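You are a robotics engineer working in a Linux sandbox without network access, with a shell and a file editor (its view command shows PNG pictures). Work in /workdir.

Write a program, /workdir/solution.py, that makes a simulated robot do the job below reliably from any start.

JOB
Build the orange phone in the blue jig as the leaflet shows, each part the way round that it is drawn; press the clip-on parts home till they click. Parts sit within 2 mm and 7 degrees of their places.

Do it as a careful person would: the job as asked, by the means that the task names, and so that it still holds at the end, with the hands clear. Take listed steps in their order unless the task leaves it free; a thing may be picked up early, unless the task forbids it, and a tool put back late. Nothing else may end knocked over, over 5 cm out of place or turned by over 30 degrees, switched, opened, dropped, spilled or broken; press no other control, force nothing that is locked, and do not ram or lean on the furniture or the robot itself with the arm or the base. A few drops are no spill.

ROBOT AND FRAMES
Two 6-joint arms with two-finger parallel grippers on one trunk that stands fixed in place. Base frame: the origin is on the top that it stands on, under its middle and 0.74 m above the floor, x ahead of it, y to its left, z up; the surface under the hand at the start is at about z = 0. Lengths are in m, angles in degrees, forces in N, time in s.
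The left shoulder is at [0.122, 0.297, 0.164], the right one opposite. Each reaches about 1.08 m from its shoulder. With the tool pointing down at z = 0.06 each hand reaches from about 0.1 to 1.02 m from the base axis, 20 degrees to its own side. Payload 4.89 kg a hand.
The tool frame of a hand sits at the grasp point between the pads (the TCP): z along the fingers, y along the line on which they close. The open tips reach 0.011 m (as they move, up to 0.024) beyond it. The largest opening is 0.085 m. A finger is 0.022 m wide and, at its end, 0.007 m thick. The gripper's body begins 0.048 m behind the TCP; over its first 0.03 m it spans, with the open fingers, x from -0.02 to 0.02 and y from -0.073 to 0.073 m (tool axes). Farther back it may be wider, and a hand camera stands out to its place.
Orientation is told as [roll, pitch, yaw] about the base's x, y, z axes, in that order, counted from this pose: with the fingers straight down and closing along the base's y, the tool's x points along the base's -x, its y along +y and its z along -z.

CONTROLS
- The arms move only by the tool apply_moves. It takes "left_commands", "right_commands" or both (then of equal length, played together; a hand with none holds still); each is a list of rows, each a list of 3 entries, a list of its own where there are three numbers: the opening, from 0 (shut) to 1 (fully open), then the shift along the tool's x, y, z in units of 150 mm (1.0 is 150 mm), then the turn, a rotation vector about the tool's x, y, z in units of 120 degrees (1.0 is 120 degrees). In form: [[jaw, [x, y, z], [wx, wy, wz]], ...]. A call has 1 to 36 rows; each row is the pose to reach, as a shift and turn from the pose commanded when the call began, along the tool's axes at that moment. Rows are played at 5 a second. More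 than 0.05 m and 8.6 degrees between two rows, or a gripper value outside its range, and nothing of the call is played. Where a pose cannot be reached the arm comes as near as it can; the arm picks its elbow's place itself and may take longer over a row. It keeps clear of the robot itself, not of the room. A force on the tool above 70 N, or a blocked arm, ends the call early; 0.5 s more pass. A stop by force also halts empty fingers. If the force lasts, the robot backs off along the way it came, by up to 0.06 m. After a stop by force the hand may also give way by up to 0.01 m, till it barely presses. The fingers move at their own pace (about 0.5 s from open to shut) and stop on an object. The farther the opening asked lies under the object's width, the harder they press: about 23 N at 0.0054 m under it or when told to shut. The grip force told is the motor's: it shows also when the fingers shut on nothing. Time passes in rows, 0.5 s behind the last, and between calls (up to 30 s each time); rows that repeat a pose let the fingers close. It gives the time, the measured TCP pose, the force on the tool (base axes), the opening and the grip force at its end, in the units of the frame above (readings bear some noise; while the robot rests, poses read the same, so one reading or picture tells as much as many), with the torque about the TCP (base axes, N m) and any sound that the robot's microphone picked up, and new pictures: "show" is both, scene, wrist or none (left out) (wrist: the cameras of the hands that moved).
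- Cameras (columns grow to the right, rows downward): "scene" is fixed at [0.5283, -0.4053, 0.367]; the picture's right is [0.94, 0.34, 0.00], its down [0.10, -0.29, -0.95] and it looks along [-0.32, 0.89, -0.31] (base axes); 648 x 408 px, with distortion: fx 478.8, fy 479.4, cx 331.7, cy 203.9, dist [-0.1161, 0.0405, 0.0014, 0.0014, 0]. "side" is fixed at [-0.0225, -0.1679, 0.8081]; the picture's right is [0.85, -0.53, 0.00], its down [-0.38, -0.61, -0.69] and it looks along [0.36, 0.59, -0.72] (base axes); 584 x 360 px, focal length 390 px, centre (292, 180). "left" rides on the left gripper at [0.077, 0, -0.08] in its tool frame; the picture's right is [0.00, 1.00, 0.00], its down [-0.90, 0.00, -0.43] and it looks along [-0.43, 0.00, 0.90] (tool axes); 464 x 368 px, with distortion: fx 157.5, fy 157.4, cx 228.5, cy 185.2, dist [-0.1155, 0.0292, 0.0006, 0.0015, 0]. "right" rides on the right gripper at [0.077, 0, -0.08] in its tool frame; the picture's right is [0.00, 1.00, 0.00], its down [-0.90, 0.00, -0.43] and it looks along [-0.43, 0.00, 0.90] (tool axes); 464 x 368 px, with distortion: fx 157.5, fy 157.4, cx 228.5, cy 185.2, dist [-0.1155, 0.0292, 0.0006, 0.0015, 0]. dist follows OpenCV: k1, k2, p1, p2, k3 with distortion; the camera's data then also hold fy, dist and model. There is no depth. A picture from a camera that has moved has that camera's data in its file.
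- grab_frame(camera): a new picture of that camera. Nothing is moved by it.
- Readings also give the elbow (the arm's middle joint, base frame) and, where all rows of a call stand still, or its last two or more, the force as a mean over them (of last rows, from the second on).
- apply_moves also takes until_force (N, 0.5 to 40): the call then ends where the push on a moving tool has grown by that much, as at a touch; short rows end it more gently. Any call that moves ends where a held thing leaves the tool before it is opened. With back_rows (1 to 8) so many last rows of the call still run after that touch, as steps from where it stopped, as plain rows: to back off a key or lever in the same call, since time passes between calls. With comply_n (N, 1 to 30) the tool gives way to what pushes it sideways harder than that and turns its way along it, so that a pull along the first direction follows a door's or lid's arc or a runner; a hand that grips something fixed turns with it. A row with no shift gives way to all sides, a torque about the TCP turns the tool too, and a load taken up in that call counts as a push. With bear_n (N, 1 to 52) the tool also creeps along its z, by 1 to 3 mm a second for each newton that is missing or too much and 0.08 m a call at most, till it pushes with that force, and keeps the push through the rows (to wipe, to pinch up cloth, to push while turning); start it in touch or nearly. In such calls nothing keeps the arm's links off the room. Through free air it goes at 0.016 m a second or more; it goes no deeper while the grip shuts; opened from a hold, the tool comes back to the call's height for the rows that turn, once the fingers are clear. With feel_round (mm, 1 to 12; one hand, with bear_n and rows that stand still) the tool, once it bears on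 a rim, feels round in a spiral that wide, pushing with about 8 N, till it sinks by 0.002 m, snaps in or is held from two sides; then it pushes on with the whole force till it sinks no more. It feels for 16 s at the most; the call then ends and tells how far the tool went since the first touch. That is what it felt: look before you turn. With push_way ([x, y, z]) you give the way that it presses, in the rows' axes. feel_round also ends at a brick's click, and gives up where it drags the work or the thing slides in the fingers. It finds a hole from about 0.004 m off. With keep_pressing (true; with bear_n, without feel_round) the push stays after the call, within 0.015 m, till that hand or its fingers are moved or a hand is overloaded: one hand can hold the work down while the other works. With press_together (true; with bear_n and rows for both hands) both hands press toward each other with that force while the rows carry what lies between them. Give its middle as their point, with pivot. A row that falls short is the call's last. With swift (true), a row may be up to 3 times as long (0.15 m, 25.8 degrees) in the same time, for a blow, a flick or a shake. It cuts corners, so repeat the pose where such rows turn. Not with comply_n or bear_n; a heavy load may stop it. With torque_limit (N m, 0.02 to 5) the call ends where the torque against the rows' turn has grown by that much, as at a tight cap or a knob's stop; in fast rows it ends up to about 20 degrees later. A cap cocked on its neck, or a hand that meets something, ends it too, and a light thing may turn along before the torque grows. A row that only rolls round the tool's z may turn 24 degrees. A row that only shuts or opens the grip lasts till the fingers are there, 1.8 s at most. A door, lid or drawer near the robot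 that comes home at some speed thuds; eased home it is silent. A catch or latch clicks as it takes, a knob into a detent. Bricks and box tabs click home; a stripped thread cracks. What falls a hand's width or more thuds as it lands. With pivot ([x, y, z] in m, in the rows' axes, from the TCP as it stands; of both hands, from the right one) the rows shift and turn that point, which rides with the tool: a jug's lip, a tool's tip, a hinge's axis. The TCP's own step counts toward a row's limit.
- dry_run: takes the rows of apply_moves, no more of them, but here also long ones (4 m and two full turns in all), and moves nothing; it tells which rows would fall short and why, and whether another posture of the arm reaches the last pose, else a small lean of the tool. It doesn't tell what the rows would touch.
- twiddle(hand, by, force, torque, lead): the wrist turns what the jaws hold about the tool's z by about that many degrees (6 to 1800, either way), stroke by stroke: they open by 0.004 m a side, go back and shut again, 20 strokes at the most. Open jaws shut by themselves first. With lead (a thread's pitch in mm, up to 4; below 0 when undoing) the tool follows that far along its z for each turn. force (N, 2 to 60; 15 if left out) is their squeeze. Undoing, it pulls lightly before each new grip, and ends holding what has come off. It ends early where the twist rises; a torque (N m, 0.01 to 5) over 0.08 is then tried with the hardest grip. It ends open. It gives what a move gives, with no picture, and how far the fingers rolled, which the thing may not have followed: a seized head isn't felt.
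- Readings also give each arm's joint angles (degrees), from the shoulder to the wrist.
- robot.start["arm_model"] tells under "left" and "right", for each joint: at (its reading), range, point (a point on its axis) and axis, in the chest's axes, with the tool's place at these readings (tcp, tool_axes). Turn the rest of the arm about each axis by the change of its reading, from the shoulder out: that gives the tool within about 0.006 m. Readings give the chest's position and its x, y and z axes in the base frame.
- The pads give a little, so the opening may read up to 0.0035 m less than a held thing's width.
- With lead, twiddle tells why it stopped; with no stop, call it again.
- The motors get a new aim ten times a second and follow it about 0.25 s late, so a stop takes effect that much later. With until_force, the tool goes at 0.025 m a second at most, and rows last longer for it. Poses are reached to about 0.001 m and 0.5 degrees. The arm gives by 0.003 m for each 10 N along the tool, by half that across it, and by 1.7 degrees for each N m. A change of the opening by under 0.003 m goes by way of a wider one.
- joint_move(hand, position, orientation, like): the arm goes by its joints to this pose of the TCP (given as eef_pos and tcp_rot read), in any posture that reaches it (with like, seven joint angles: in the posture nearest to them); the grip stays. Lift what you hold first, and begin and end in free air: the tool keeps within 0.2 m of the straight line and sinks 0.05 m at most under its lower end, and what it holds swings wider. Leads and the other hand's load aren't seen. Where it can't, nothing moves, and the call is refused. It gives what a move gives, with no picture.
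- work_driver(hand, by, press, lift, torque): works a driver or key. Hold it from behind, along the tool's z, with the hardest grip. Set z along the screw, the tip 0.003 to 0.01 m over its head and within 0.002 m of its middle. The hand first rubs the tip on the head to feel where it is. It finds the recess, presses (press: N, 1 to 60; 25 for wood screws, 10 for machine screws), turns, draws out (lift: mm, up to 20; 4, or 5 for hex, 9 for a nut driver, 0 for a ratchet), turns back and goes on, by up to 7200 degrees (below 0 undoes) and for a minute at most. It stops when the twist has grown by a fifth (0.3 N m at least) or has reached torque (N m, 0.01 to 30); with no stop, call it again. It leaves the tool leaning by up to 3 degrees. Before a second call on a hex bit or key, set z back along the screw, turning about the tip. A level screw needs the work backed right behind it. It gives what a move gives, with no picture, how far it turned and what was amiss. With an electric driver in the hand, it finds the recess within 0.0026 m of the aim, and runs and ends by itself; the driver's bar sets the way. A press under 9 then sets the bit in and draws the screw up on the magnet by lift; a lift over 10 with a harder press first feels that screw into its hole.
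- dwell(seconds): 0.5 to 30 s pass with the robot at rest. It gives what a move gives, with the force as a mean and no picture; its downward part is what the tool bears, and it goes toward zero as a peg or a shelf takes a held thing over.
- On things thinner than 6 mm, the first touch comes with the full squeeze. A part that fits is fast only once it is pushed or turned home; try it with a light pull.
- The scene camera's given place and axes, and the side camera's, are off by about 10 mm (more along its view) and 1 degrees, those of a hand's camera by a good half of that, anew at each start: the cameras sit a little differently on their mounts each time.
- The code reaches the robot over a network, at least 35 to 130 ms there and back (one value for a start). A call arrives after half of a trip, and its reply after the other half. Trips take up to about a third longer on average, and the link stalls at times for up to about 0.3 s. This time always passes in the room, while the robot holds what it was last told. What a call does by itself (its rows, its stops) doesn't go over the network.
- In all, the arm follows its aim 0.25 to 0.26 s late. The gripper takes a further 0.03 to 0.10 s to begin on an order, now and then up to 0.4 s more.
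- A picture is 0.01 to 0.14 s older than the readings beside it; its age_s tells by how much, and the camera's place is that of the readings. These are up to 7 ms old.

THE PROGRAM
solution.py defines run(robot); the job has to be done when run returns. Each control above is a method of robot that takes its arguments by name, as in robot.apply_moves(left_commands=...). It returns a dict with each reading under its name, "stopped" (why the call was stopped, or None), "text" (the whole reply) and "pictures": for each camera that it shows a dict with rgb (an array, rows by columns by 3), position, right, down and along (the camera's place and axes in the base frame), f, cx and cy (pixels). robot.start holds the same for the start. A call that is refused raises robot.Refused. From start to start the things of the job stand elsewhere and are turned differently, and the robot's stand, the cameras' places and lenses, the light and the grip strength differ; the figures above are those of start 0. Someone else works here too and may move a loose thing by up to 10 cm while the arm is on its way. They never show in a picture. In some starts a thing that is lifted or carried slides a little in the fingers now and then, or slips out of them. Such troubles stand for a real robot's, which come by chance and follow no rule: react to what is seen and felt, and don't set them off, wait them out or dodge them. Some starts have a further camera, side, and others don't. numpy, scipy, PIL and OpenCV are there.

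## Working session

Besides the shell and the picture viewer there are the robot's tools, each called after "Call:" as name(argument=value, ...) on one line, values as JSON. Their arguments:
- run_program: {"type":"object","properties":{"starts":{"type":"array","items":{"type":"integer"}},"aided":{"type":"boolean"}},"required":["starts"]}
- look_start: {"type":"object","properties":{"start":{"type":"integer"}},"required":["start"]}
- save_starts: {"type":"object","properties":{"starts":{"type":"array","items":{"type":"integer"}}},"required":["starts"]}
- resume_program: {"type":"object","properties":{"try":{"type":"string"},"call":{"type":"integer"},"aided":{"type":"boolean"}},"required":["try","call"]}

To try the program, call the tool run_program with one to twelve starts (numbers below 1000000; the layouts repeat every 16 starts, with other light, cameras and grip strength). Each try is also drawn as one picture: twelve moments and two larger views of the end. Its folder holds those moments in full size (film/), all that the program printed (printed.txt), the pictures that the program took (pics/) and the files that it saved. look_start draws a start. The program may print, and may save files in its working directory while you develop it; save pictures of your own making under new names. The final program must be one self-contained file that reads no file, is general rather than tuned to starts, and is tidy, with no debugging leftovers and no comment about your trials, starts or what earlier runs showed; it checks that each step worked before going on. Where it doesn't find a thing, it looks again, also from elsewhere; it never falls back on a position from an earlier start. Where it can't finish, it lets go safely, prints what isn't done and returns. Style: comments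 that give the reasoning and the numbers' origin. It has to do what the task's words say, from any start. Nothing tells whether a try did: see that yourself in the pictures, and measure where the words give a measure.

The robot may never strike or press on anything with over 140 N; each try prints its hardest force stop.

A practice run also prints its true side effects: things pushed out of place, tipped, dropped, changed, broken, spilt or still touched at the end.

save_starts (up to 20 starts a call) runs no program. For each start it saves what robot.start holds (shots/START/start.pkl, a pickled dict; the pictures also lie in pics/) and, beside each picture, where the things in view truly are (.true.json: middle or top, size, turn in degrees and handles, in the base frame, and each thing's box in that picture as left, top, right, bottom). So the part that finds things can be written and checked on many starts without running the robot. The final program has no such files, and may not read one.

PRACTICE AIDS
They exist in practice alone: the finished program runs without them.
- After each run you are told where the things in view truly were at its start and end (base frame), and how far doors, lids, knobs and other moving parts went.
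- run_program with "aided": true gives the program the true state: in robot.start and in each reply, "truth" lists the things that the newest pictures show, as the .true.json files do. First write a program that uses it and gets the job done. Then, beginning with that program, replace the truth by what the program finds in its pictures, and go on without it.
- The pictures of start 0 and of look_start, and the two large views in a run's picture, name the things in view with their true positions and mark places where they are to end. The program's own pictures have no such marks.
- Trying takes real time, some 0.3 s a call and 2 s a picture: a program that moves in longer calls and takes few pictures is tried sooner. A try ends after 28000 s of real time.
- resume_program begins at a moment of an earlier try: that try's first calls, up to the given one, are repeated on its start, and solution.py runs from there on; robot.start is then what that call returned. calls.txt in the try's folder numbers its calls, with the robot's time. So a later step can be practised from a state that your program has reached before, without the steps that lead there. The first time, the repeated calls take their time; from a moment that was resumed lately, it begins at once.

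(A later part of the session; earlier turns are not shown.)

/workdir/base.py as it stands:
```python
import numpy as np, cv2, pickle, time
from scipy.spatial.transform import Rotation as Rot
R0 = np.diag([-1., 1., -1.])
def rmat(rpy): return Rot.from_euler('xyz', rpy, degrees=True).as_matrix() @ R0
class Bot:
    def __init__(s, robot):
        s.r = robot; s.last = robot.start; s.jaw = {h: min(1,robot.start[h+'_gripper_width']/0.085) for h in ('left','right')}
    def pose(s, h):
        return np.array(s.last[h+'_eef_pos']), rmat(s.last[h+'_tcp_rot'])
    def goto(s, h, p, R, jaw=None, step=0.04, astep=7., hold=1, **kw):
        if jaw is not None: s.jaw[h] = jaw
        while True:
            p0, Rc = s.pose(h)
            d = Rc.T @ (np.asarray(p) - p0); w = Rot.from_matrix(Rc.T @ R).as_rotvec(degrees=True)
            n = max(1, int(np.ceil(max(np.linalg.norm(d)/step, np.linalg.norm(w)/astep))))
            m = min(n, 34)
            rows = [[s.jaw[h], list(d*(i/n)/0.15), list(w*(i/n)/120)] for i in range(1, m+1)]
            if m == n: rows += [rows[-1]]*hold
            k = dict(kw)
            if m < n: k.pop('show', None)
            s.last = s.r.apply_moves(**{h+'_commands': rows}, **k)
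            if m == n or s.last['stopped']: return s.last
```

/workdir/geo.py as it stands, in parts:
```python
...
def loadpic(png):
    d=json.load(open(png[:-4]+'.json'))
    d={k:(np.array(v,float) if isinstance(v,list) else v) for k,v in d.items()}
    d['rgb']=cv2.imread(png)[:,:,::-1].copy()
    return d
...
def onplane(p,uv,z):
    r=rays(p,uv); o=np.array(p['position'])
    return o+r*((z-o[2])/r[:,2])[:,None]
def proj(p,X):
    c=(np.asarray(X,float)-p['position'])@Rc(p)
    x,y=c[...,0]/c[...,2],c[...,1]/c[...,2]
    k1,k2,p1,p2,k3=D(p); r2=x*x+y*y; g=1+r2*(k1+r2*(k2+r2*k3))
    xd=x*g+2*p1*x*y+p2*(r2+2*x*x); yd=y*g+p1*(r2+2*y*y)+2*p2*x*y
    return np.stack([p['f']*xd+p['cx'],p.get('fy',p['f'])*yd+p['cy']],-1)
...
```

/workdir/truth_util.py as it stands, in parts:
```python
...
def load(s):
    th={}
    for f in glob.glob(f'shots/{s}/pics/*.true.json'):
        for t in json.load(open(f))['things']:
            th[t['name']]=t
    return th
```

```bash
cd /workdir; ls -R runs/003_start9; cat runs/003_start9/calls.txt; head -40 runs/003_start9/printed.txt
```

```text
runs/003_start9:
calls.txt
film
film.png
pics
printed.txt
solution.py

runs/003_start9/film:
00_0s.png
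01_0s.png
02_7s.png
03_7s.png
04_7s.png
05_7s.png
06_13s.png
07_13s.png
08_13s.png
09_13s.png
10_15s.png
11_15s.png

runs/003_start9/pics:
000_left.json
000_left.png
000_right.json
000_right.png
000_scene.json
000_scene.png
000_side.json
000_side.png
003_right.json
003_right.png
005_right.json
005_right.png
006_right.json
006_right.png
007_right.json
007_right.png
008_right.json
008_right.png
010_right.json
010_right.png
1 3.3 s apply_moves
2 4.9 s apply_moves
3 7.1 s apply_moves
4 8.7 s apply_moves
5 10.3 s apply_moves
6 11.7 s apply_moves
7 13.3 s apply_moves
8 14.9 s apply_moves
/workdir/runs/003_start9 ['.link', 'solution.py', 'printed.txt', 'pics']
time_s: 7.1
left_eef_pos: [0.3699, 0.4008, 0.3481]
left_tcp_rot: [-0.4, -0.3, -0.9]
left_force: [0.0, -0.8, 0.5]
left_torque: [0.01, 0.03, -0.03]
left_gripper_width: 0.0852
left_gripper_force: 0.0
left_joint angles: [-22.5, -29.5, 0.0, 111.3, 81.9, 89.5, -23.4]
left_elbow: [-0.1324, 0.3349, 0.5334]
right_eef_pos: [0.6241, -0.2001, 0.2706]
right_tcp_rot: [0.0, -45.0, 0.0]
right_force: [-0.1, 0.3, 0.0]
right_torque: [0.02, 0.0, 0.0]
right_gripper_width: 0.0852
right_gripper_force: 0.0
right_joint angles: [11.9, 4.2, 0.0, 119.2, 167.8, 98.4, 8.5]
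right_elbow: [0.0905, -0.4084, 0.5878]
right joints allow a turn about the tool's z of: [160.0, -180.0]
chest position: [-0.0, -0.0001, 0.164]
chest axes: [[1.0, 0.0, 0.0], [0.0, 1.0, 0.0], [0.0, 0.0, 1.0]]
hardest press of base, trunk or arm so far: 115 N
stops so far: 1 1.8389112949371338
time_s: 8.7
left_eef_pos: [0.3698, 0.4009, 0.348]
left_tcp_rot: [-0.4, -0.3, -0.9]
left_force: [0.0, 0.7, 0.1]
left_torque: [0.03, 0.02, -0.01]
left_gripper_width: 0.0852
left_gripper_force: 0.1
left_joint angles: [-22.4, -29.5, 0.0, 111.3, 81.9, 89.5, -23.4]
left_elbow: [-0.1324, 0.3349, 0.5334]
right_eef_pos: [0.6285, -0.0585, 0.2688]
right_tcp_rot: [0.0, -44.9, -0.1]
right_force: [0.4, -0.4, 0.4]
right_torque: [0.03, -0.03, -0.02]
right_gripper_width: 0.0852
right_gripper_force: 0.1
right_joint angles: [27.9, 14.8, 0.0, 106.0, 162.2, 109.3, 20.6]
right_elbow: [0.155, -0.3638, 0.5724]
```

View /workdir/runs/003_start9/film.png

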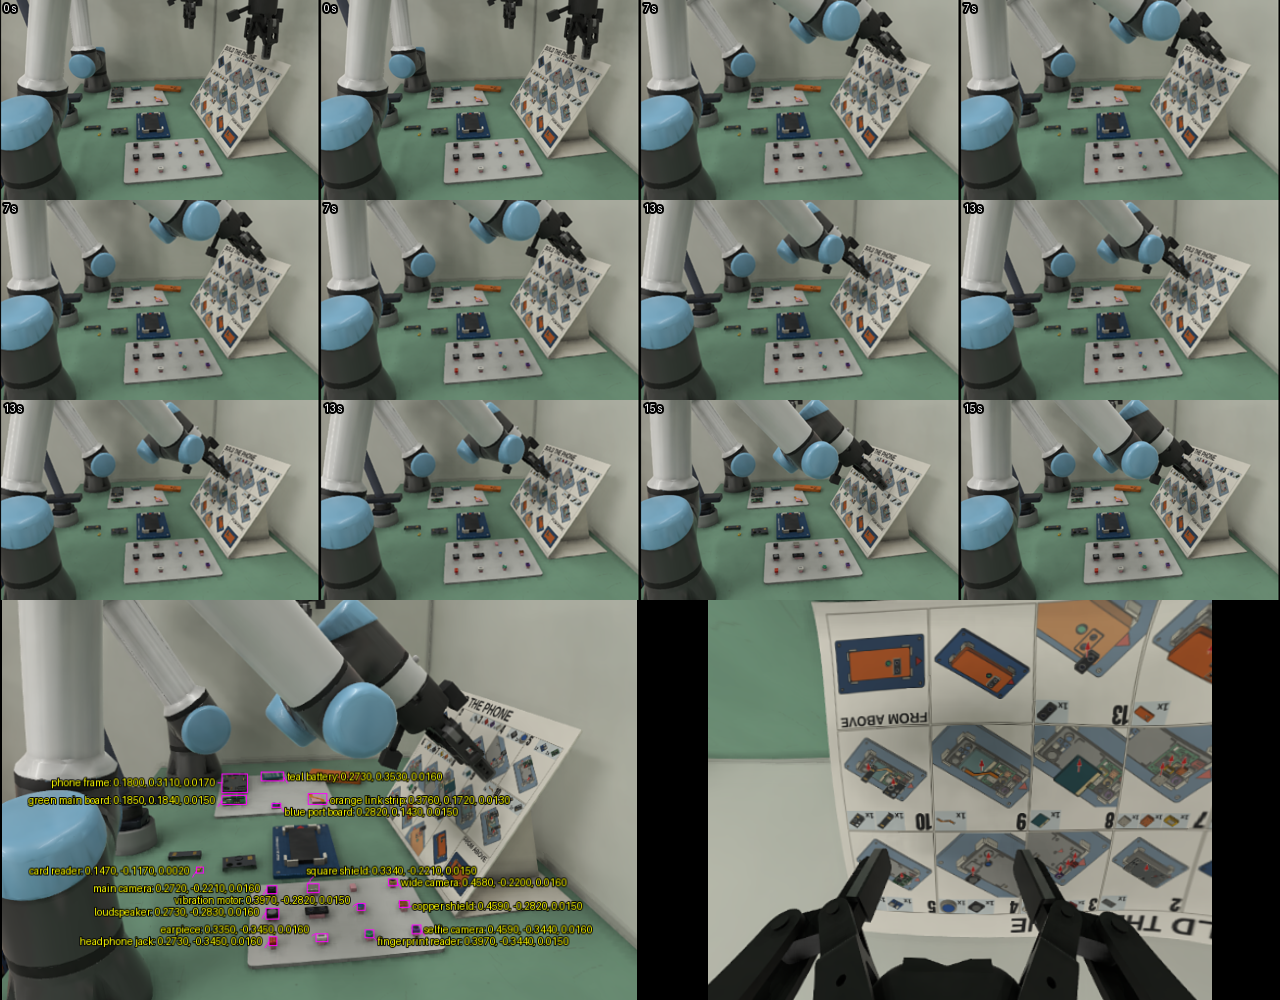

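```bash
cd /workdir; python3 -c "
import cv2, numpy as np
ims=[cv2.resize(cv2.imread(f'shots/{i}/pics/000_side.png'),(486,300),interpolation=cv2.INTER_AREA) for i in range(16)]
cv2.imwrite('v/a.png',np.vstack([np.hstack(ims[r*4:r*4+4]) for r in range(4)]))
import json
for i in range(16): print(i,json.load(open(f'shots/{i}/pics/000_side.json'))['position'],json.load(open(f'shots/{i}/pics/000_scene.json'))['position'])
"; ls -la runs/003_start9/
```

```text
0 [-0.0225, -0.1679, 0.8081] [0.5283, -0.4053, 0.367]
1 [0.0634, 0.1582, 1.0726] [0.0103, -0.6044, 0.6158]
2 [0.0088, 0.1069, 1.0197] [0.2909, -0.8397, 0.4839]
3 [-0.0086, 0.066, 1.018] [0.5062, -0.784, 0.6074]
4 [-0.0076, 0.2362, 1.0873] [0.356, -0.6448, 0.4144]
5 [0.0387, 0.2722, 1.0777] [0.5491, -0.6431, 0.3134]
6 [-0.0002, 0.2789, 1.0221] [0.2671, -0.7468, 0.3488]
7 [-0.1517, -0.2644, 1.17] [0.3382, 0.1573, 1.0269]
8 [0.0984, 0.1264, 1.0286] [0.0051, -0.7405, 0.6164]
9 [0.0353, 0.1513, 1.0268] [0.2928, -0.8477, 0.3966]
10 [-0.0118, 0.1207, 1.04] [0.3858, -0.5704, 0.7137]
11 [-0.0985, 0.0302, 1.0184] [0.1474, -0.7581, 0.6545]
12 [0.0381, -0.0293, 1.0412] [0.0674, -0.704, 0.6946]
13 [0.0526, 0.1549, 1.0703] [0.289, -0.626, 0.3401]
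14 [0.5316, -0.3895, 0.4643] [-0.1079, 0.0542, 0.8355]
15 [0.244, 0.1261, 1.1329] [0.0876, -0.8758, 0.5322]
total 1052
drwxr-xr-x 4 agent agent    4096 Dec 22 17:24 .
drwxr-xr-x 4 agent agent    4096 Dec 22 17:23 ..
-rw-r--r-- 1 agent agent     164 Jan  1  1970 calls.txt
drwxr-xr-x 2 agent agent    4096 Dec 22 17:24 film
-rw-r--r-- 1 agent agent 1040853 Jan  1  1970 film.png
drwxr-xr-x 2 agent agent    4096 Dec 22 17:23 pics
-rw-r--r-- 1 agent agent    5176 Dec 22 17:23 printed.txt
-rw-r--r-- 1 agent agent    1759 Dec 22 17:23 solution.py
```

View /workdir/v/a.png

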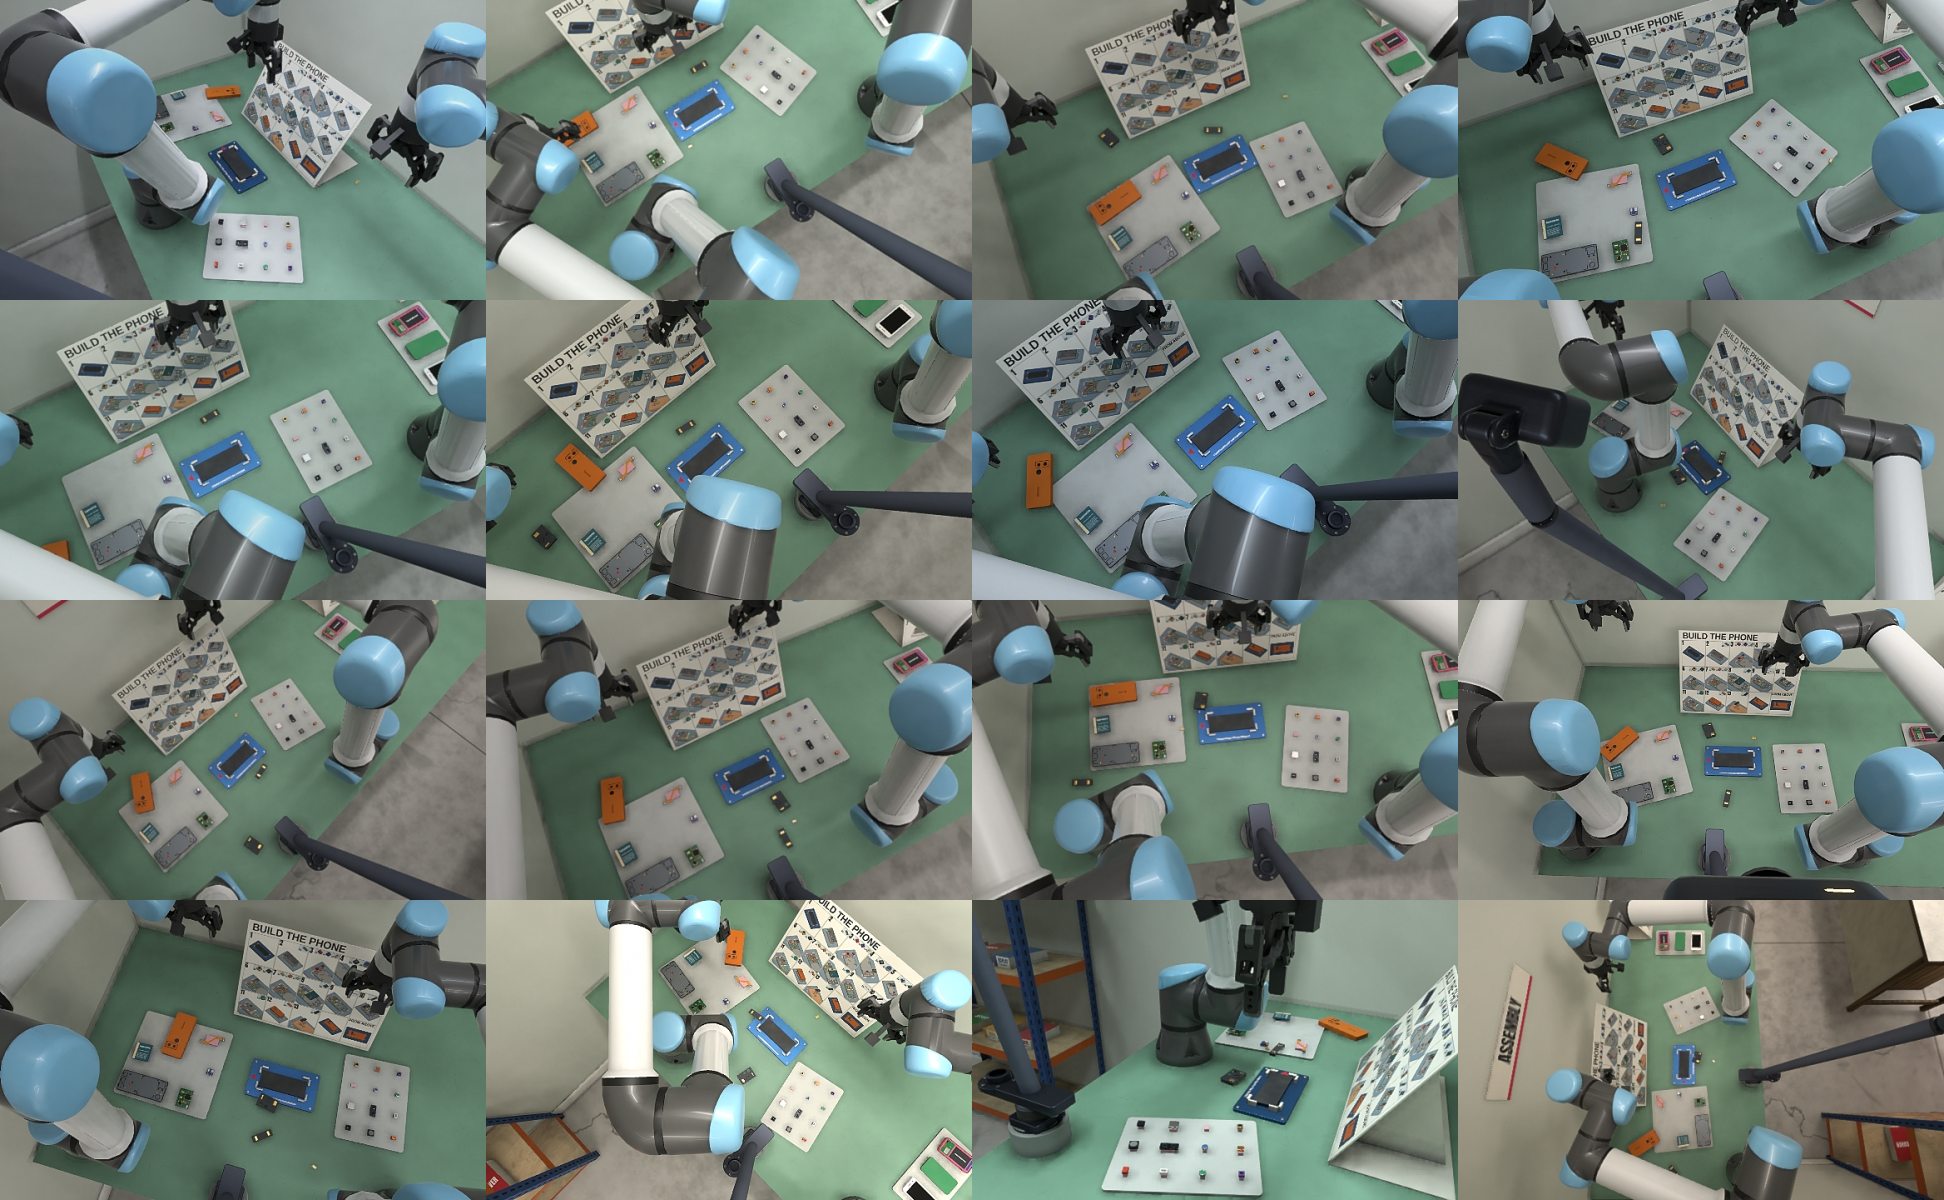

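```bash
cd /workdir; python3 -c "
from geo import *
# back-left corner of the table in the left hand's start picture
c={0:(383,232),1:(775-464,263),2:(1236-928,228),3:(1738-1392,207),4:(297,600-368),5:(760-464,603-368),6:(1205-928,600-368),7:(1667-1392,636-368),8:(330,963-736),9:((1583-928)/2,427/2),10:(1243-928,978-736),11:(1697-1392,922-736),12:(329,1308-1104),14:(1220-928,1345-1104),15:(1731-1392,1308-1104)}
for s,uv in c.items():
    l=loadpic(f'shots/{s}/pics/000_left.png'); d=pickle.load(open(f'shots/{s}/start.pkl','rb'))
    print(s,onplane(l,[uv],0).round(3), d['left_eef_pos'], np.array(d['arm_model']['left']['point'])[4].round(3))
"
```

```text
0 [[0.722 1.019 0.   ]] [0.4212, 0.4528, 0.3188] [0.275 0.521 0.397]
1 [[0.751 0.712 0.   ]] [0.3639, 0.4272, 0.2681] [0.216 0.494 0.346]
2 [[0.754 0.593 0.   ]] [0.4663, 0.3122, 0.3381] [0.358 0.432 0.416]
3 [[0.748 0.543 0.   ]] [0.542, 0.1463, 0.3426] [0.48  0.296 0.421]
4 [[0.71  0.757 0.   ]] [0.397, 0.5115, 0.3467] [0.24  0.551 0.425]
5 [[0.699 0.742 0.   ]] [0.4497, 0.5426, 0.2638] [0.294 0.585 0.342]
6 [[0.696 0.655 0.   ]] [0.4128, 0.4941, 0.3145] [0.259 0.544 0.393]
7 [[0.758 0.952 0.   ]] [0.3052, 0.7775, 0.3029] [0.155 0.718 0.381]
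8 [[0.751 0.56  0.   ]] [0.5073, 0.2398, 0.2882] [0.421 0.376 0.366]
9 [[0.745 0.545 0.   ]] [0.5188, 0.2134, 0.3347] [0.439 0.354 0.413]
10 [[0.753 0.723 0.   ]] [0.394, 0.3995, 0.337] [0.256 0.484 0.415]
11 [[0.734 0.552 0.   ]] [0.6089, 0.3207, 0.3378] [0.501 0.441 0.416]
12 [[0.732 0.526 0.   ]] [0.5884, 0.2541, 0.2672] [0.496 0.387 0.345]
14 [[0.5   0.994 0.   ]] [0.2051, 0.7898, 0.2903] [0.075 0.693 0.368]
15 [[0.74  0.445 0.   ]] [0.5544, 0.085, 0.3332] [0.507 0.24  0.411]
```

```bash
cd /workdir; cat > leaf.py <<'E'
from geo import *
import sys,glob
def warp(p,O,ex,ey,w,h,res):
    u,v=np.meshgrid(np.arange(int(w/res))*res,np.arange(int(h/res))*res)
    X=O+u[...,None]*ex+v[...,None]*ey
    uv=proj(p,X).astype(np.float32)
    return cv2.remap(p['rgb'],uv[...,0],uv[...,1],cv2.INTER_LANCZOS4)
E
python3 -c "
from leaf import *
t=np.radians(58); up=np.array([np.cos(t),0,np.sin(t)])
ims=[]
for f in ['003','005','006','007','008','010']:
    p=loadpic(f'runs/003_start9/pics/{f}_right.png')
    ims.append(warp(p,np.array([0.525,0.14,0])+0.34*up,np.array([0,-1,0]),-up,0.48,0.35,0.00075))
cv2.imwrite('v/a.png',np.vstack([np.hstack(ims[:3]),np.hstack(ims[3:])])[:,:,::-1])
"
```

```text
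(no output)
```

View /workdir/v/a.png

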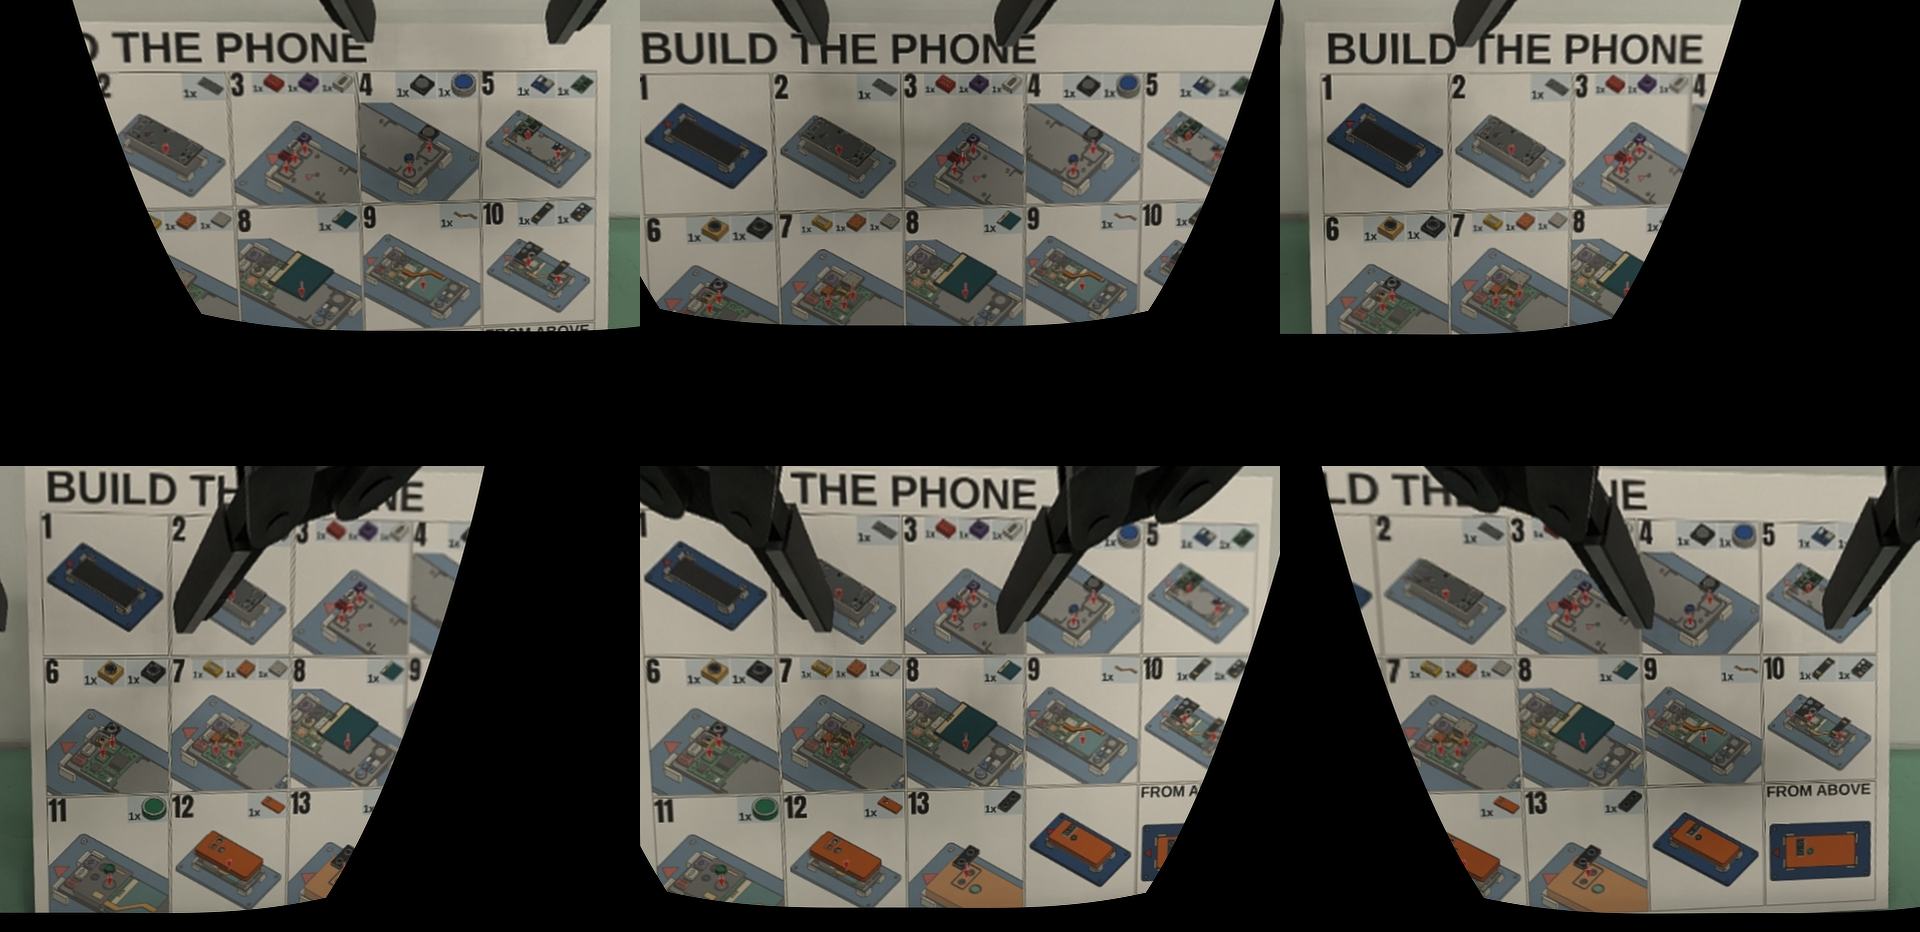

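```bash
cd /workdir; python3 -c "
from leaf import *
sift=cv2.SIFT_create()
P=[loadpic(f'runs/003_start9/pics/{f}_right.png') for f in ['003','005','006','007','008','010']]
F=[sift.detectAndCompute(cv2.resize(cv2.cvtColor(p['rgb'],cv2.COLOR_RGB2GRAY),None,fx=2,fy=2),None) for p in P]
X=[]
for a,b in [(0,1),(1,2),(2,3),(3,4),(4,5),(1,4),(0,5)]:
    for m,n in cv2.BFMatcher().knnMatch(F[a][1],F[b][1],k=2):
        if m.distance<0.6*n.distance:
            ua=np.array(F[a][0][m.queryIdx].pt)/2-.25; ub=np.array(F[b][0][m.trainIdx].pt)/2-.25
            if np.linalg.norm(ua-ub)<10: continue
            x=tri([(P[a],ua),(P[b],ub)])
            if np.linalg.norm(proj(P[a],x)-ua)<2 and 0.45<x[0]<0.75: X.append(x)
X=np.array(X); k=np.ones(len(X),bool)
for i in range(5):
    A=np.c_[np.ones(len(X)),X[:,1],X[:,2]]; c=np.linalg.lstsq(A[k],X[k,0],rcond=None)[0]; r=A@c-X[:,0]; k=abs(r)<max(0.002,2*r[k].std())
print(len(X),k.sum(),c,r[k].std(),np.degrees(np.arctan(1/c[2])))
up=np.array([c[2],0,1]);up/=np.linalg.norm(up); ex=-np.array([c[1],1,0]);ex/=np.linalg.norm(ex)
O=np.array([c[0],0,0])
im=np.max([warp(p,O-0.15*ex+0.32*up,ex,-up,0.48,0.33,0.0005) for p in P],0)
cv2.imwrite('v/a.png',im[:,:,::-1])
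"
```

```text
1142 1124 [ 0.5066639  -0.04261817  0.57882801] 0.0005324361432497681 59.93653958545231
```

View /workdir/v/a.png

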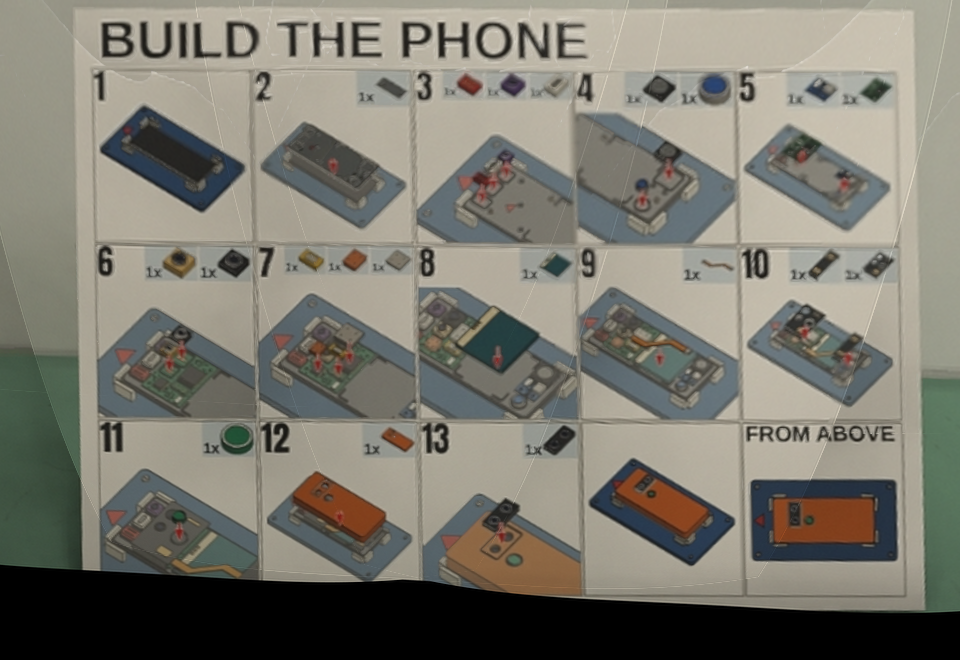

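```bash
cd /workdir; cat base.py > solution.py; cat >> solution.py <<'E'
def run(robot):
    b = Bot(robot)
    b.goto('left', [0.45,0.29,0.42], rmat([0,0,0]))
    c=[0.5066639,-0.04261817,0.57882801]
    up=np.array([c[2],0,1]);up/=np.linalg.norm(up); ex=-np.array([c[1],1,0]);ex/=np.linalg.norm(ex)
    n=np.cross(ex,up); n/=np.linalg.norm(n); print(n)
    O=np.array([c[0],0,0])-0.15*ex+0.32*up
    b.goto('right', [0.45,-0.2,0.32], rmat([0,0,0]))
    b.goto('right', [0.45,-0.2,0.32], rmat([0,0,90]))
    b.goto('right', [0.45,-0.2,0.32], rmat([0,0,165]))
    R = Rot.from_euler('y',-20,degrees=True).as_matrix()@rmat([0,0,180])
    cols=[175,337,498,660,822]
    first=True
    for v,cs in ((160,cols[::-1][:4]),(350,cols)):
      for u in cs:
        Rr = Rot.from_rotvec(n*np.radians(-12 if u>600 else 0)).as_matrix()@R
        for dv,du in ((0.024,0.0),(0.036,0.0)) :
          cam = O+(u*0.0005+du)*ex-(v*0.0005-dv)*up+0.045*n
          if first or (u==175 and dv<0.03):
              b.goto('right', cam+0.03*n - Rr@[0.077,0,-0.08], Rr); first=False
          r = b.goto('right', cam - Rr@[0.077,0,-0.08], Rr, show='wrist', until_force=4)
          print(u,v,r['stopped'],r['right_eef_pos'],cam - Rr@[0.077,0,-0.08],r['right_joint angles'])
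    p,R=b.pose('right'); b.goto('right',p+0.1*n+[0,0,0.1],R)
    print(b.last['text'])
E
```

```text
(no output)
```

Call:
run_program(starts=[9])

```text
start 9: the program ran to its end; ended at 58 s after 25 calls; force stops 0; side effects: none; picture: runs/004_start9/film.png
truly, at the start (base frame, m): phone frame middle [0.18, 0.311, 0.017], turned -87.0 degrees; earpiece middle [0.335, -0.345, 0.016], turned -91.0 degrees; selfie camera middle [0.459, -0.344, 0.016], turned -91.0 degrees; headphone jack middle [0.273, -0.345, 0.016], turned -90.0 degrees; loudspeaker middle [0.273, -0.283, 0.016], turned -86.0 degrees; vibration motor middle [0.397, -0.282, 0.015], turned -88.0 degrees; green main board middle [0.185, 0.184, 0.015], turned -86.0 degrees; blue port board middle [0.282, 0.143, 0.015], turned -92.0 degrees; teal battery middle [0.273, 0.353, 0.016], turned -84.0 degrees; fingerprint reader middle [0.397, -0.344, 0.015], turned -92.0 degrees; main camera middle [0.272, -0.221, 0.016], turned -91.0 degrees; wide camera middle [0.458, -0.22, 0.016], turned -88.0 degrees; square shield middle [0.334, -0.221, 0.015], turned -92.0 degrees; copper shield middle [0.459, -0.282, 0.015], turned -93.0 degrees; card reader middle [0.147, -0.117, 0.002], turned 81.0 degrees; orange link strip middle [0.376, 0.172, 0.013], turned -85.0 degrees
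truly, at the end (base frame, m): phone frame middle [0.18, 0.311, 0.017], turned -87.0 degrees; earpiece middle [0.335, -0.345, 0.016], turned -91.0 degrees; selfie camera middle [0.459, -0.344, 0.016], turned -91.0 degrees; headphone jack middle [0.273, -0.345, 0.016], turned -90.0 degrees; loudspeaker middle [0.273, -0.283, 0.016], turned -86.0 degrees; vibration motor middle [0.397, -0.282, 0.015], turned -88.0 degrees; green main board middle [0.185, 0.184, 0.015], turned -86.0 degrees; blue port board middle [0.282, 0.143, 0.015], turned -92.0 degrees; teal battery middle [0.273, 0.353, 0.016], turned -84.0 degrees; fingerprint reader middle [0.397, -0.344, 0.015], turned -92.0 degrees; main camera middle [0.272, -0.221, 0.016], turned -91.0 degrees; wide camera middle [0.458, -0.22, 0.016], turned -88.0 degrees; square shield middle [0.334, -0.221, 0.015], turned -92.0 degrees; copper shield middle [0.459, -0.282, 0.015], turned -93.0 degrees; card reader middle [0.147, -0.117, 0.002], turned 81.0 degrees; orange link strip middle [0.376, 0.172, 0.013], turned -85.0 degrees
48.2, 86.5, -159.5]
498 160 None [0.5584, -0.0985, 0.1508] [ 0.55921797 -0.1005689   0.14950123] [22.9, 13.1, 0.0, 113.1, 144.9, 97.5, -158.5]
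498 160 None [0.5651, -0.1015, 0.1598] [ 0.56522948 -0.1005689   0.15988689] [22.4, 12.8, 0.0, 111.9, 143.4, 97.5, -158.5]
337 160 None [0.5567, -0.0207, 0.1485] [ 0.55579032 -0.02014191  0.14950123] [30.5, 19.1, 0.0, 105.0, 141.6, 99.9, -151.2]
337 160 None [0.5628, -0.0205, 0.1602] [ 0.56180182 -0.02014191  0.15988689] [30.2, 18.7, 0.0, 103.5, 139.7, 99.8, -151.5]
175 350 None [0.5051, 0.0603, 0.0672] [0.50475028 0.06078463 0.06728148] [40.1, 28.8, 0.0, 104.4, 148.6, 102.8, -141.3]
175 350 None [0.5111, 0.0616, 0.0782] [0.51076179 0.06078463 0.07766714] [39.8, 28.2, 0.0, 103.2, 147.1, 102.6, -142.1]
337 350 None [0.5084, -0.0212, 0.0701] [ 0.50819922 -0.02014191  0.06728148] [33.1, 22.5, 0.0, 114.9, 154.4, 100.7, -148.6]
337 350 None [0.5142, -0.02, 0.0772] [ 0.51421073 -0.02014191  0.07766714] [32.9, 22.2, 0.0, 113.7, 153.0, 100.6, -148.9]
498 350 None [0.5105, -0.0975, 0.0684] [ 0.51162687 -0.1005689   0.06728148] [25.3, 17.6, 0.0, 123.4, 159.2, 98.3, -156.2]
498 350 None [0.5178, -0.1015, 0.0769] [ 0.51763838 -0.1005689   0.07766714] [24.6, 16.9, 0.0, 122.5, 157.6, 98.3, -156.4]
660 350 None [0.5169, -0.1579, 0.0691] [ 0.51550609 -0.15854898  0.06971434] [13.5, 13.3, 0.0, 131.5, 166.3, 86.7, -158.3]
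660 350 None [0.5213, -0.1587, 0.0795] [ 0.52151759 -0.15854898  0.0801    ] [13.7, 12.3, 0.0, 130.2, 163.8, 87.4, -157.8]
822 350 None [0.5195, -0.239, 0.0691] [ 0.51895503 -0.23947552  0.06971434] [2.3, 9.3, 0.0, 136.5, 166.3, 83.3, -168.5]
822 350 None [0.5258, -0.2405, 0.0789] [ 0.52496653 -0.23947552  0.0801    ] [1.8, 8.2, 0.0, 135.4, 164.1, 82.7, -168.9]
time_s: 57.7
left_eef_pos: [0.4502, 0.2892, 0.4205]
left_tcp_rot: [0.0, 0.0, 0.0]
left_force: [-0.3, -0.3, 0.4]
left_torque: [0.04, -0.03, 0.02]
left_gripper_width: 0.0852
left_gripper_force: 0.2
left_joint angles: [-0.5, -12.7, 0.0, 90.3, 77.6, 90.0, -0.5]
left_elbow: [-0.0327, 0.4118, 0.5802]
right_eef_pos: [0.4406, -0.2454, 0.232]
right_tcp_rot: [-11.3, 18.7, 170.1]
right_force: [0.4, 0.3, -0.9]
right_torque: [0.02, 0.04, 0.01]
right_gripper_width: 0.0852
right_gripper_force: 0.0
right_joint angles: [1.4, -22.2, 0.0, 132.5, 130.7, 82.6, -169.2]
right_elbow: [-0.0999, -0.4176, 0.5547]
right joints allow a turn about the tool's z of: [340.0, 0.0]
chest position: [-0.0001, -0.0001, 0.164]
chest axes: [[1.0, -0.0001, 0.0], [0.0001, 1.0, 0.0], [0.0, 0.0, 1.0]]
```

```bash
cd /workdir; ls runs/004_start9/pics | grep right.png | tr '\n' ' '; cat > leaf2.py <<'E'
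from leaf import *
fs=sorted(glob.glob('runs/004_start9/pics/*_right.png'))[1:]
print(len(fs))
c=[0.5066639,-0.04261817,0.57882801]
up=np.array([c[2],0,1]);up/=np.linalg.norm(up); ex=-np.array([c[1],1,0]);ex/=np.linalg.norm(ex)
O=np.array([c[0],0,0])-0.15*ex+0.32*up
cols=[175,337,498,660,822]
L=[(u,160) for u in cols[::-1][:4]]+[(u,350) for u in cols]
out={}
for i,(u,v) in enumerate(L):
    ims=[]
    for k in range(2):
        p=loadpic(fs[2*i+k])
        im=warp(p,O+(u*0.0005-0.048)*ex-(v*0.0005-0.042)*up,ex,-up,0.096,0.084,0.0001)
        ims.append(np.clip(im*1.5,0,255).astype(np.uint8))
    st=cols.index(u)+1+(5 if v>200 else 0)
    cv2.imwrite(f'v/step{st}.png',np.hstack(ims)[:,:,::-1])
E
python3 leaf2.py
```

```text
000_right.png 007_right.png 009_right.png 010_right.png 012_right.png 013_right.png 014_right.png 016_right.png 017_right.png 020_right.png 021_right.png 022_right.png 024_right.png 025_right.png 027_right.png 028_right.png 029_right.png 031_right.png 032_right.png 18
```

View /workdir/v/step3.png

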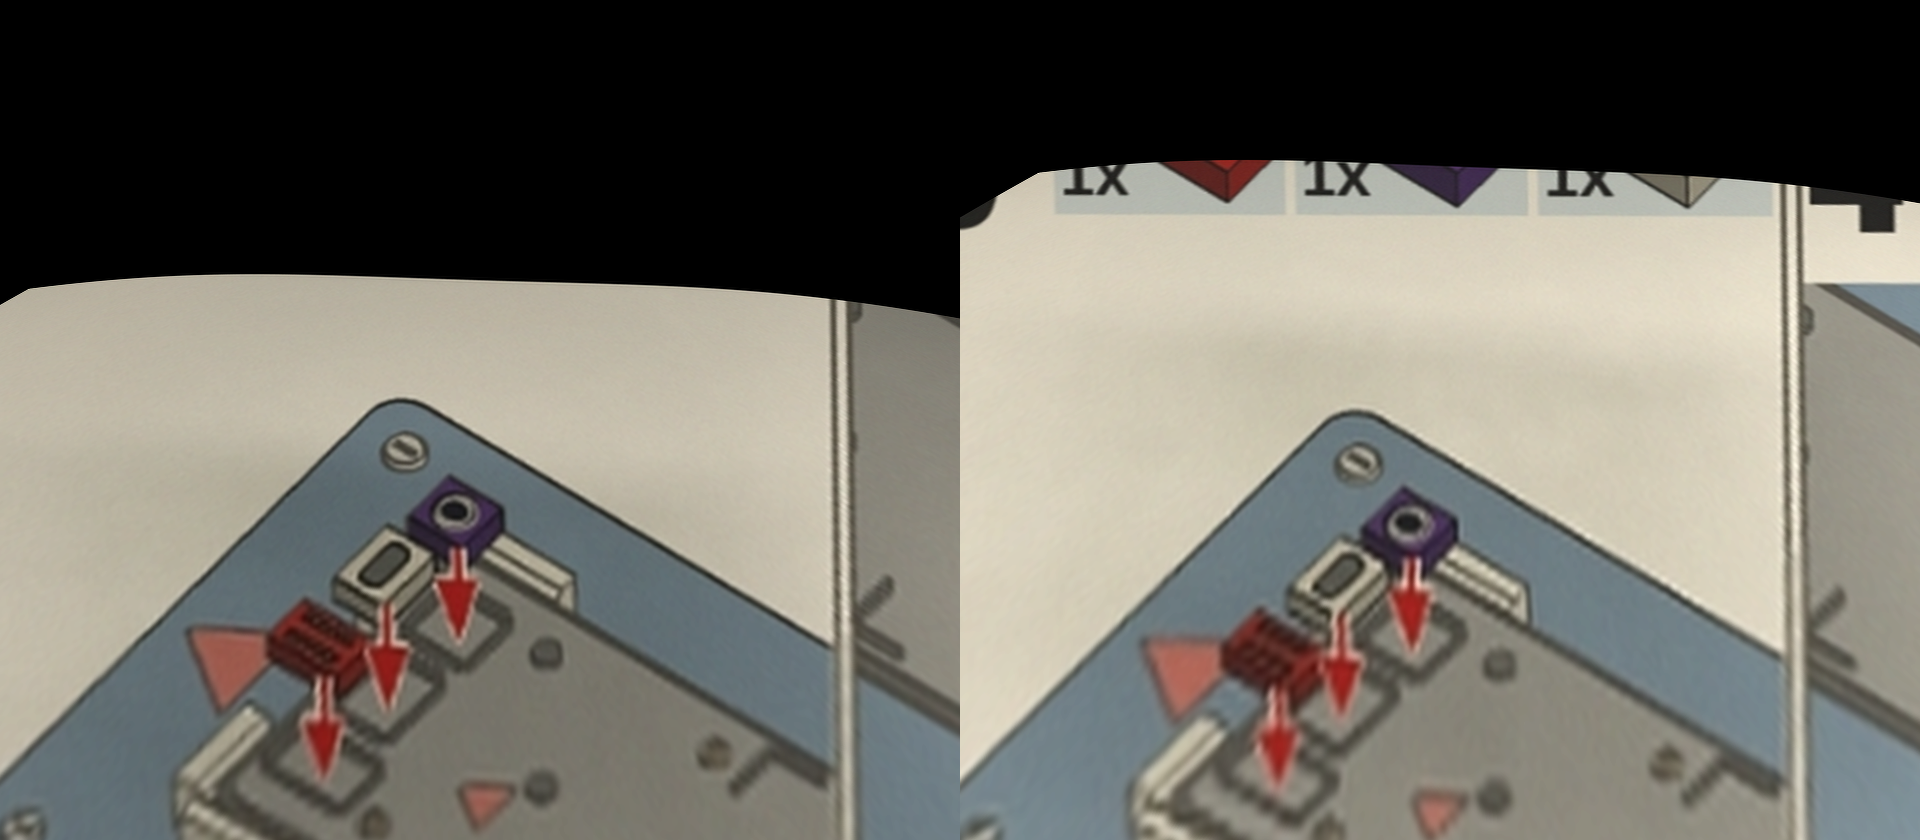

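```bash
cd /workdir; cat >> leaf2.py <<'E'
S={}
for i,(u,v) in enumerate(L):
    p=loadpic(fs[2*i])
    im=warp(p,O+(u*0.0005-0.044)*ex-(v*0.0005-0.018)*up,ex,-up,0.088,0.066,0.0001)
    S[cols.index(u)+1+(5 if v>200 else 0)]=np.clip(im*1.4,0,255).astype(np.uint8)[:,:,::-1]
cv2.imwrite('v/a.png',np.vstack([np.hstack([S[2],S[4]]),np.hstack([S[5],S[6]])]))
cv2.imwrite('v/b.png',np.vstack([np.hstack([S[7],S[8]]),np.hstack([S[9],S[10]])]))
E
python3 leaf2.py
```

```text
18
```

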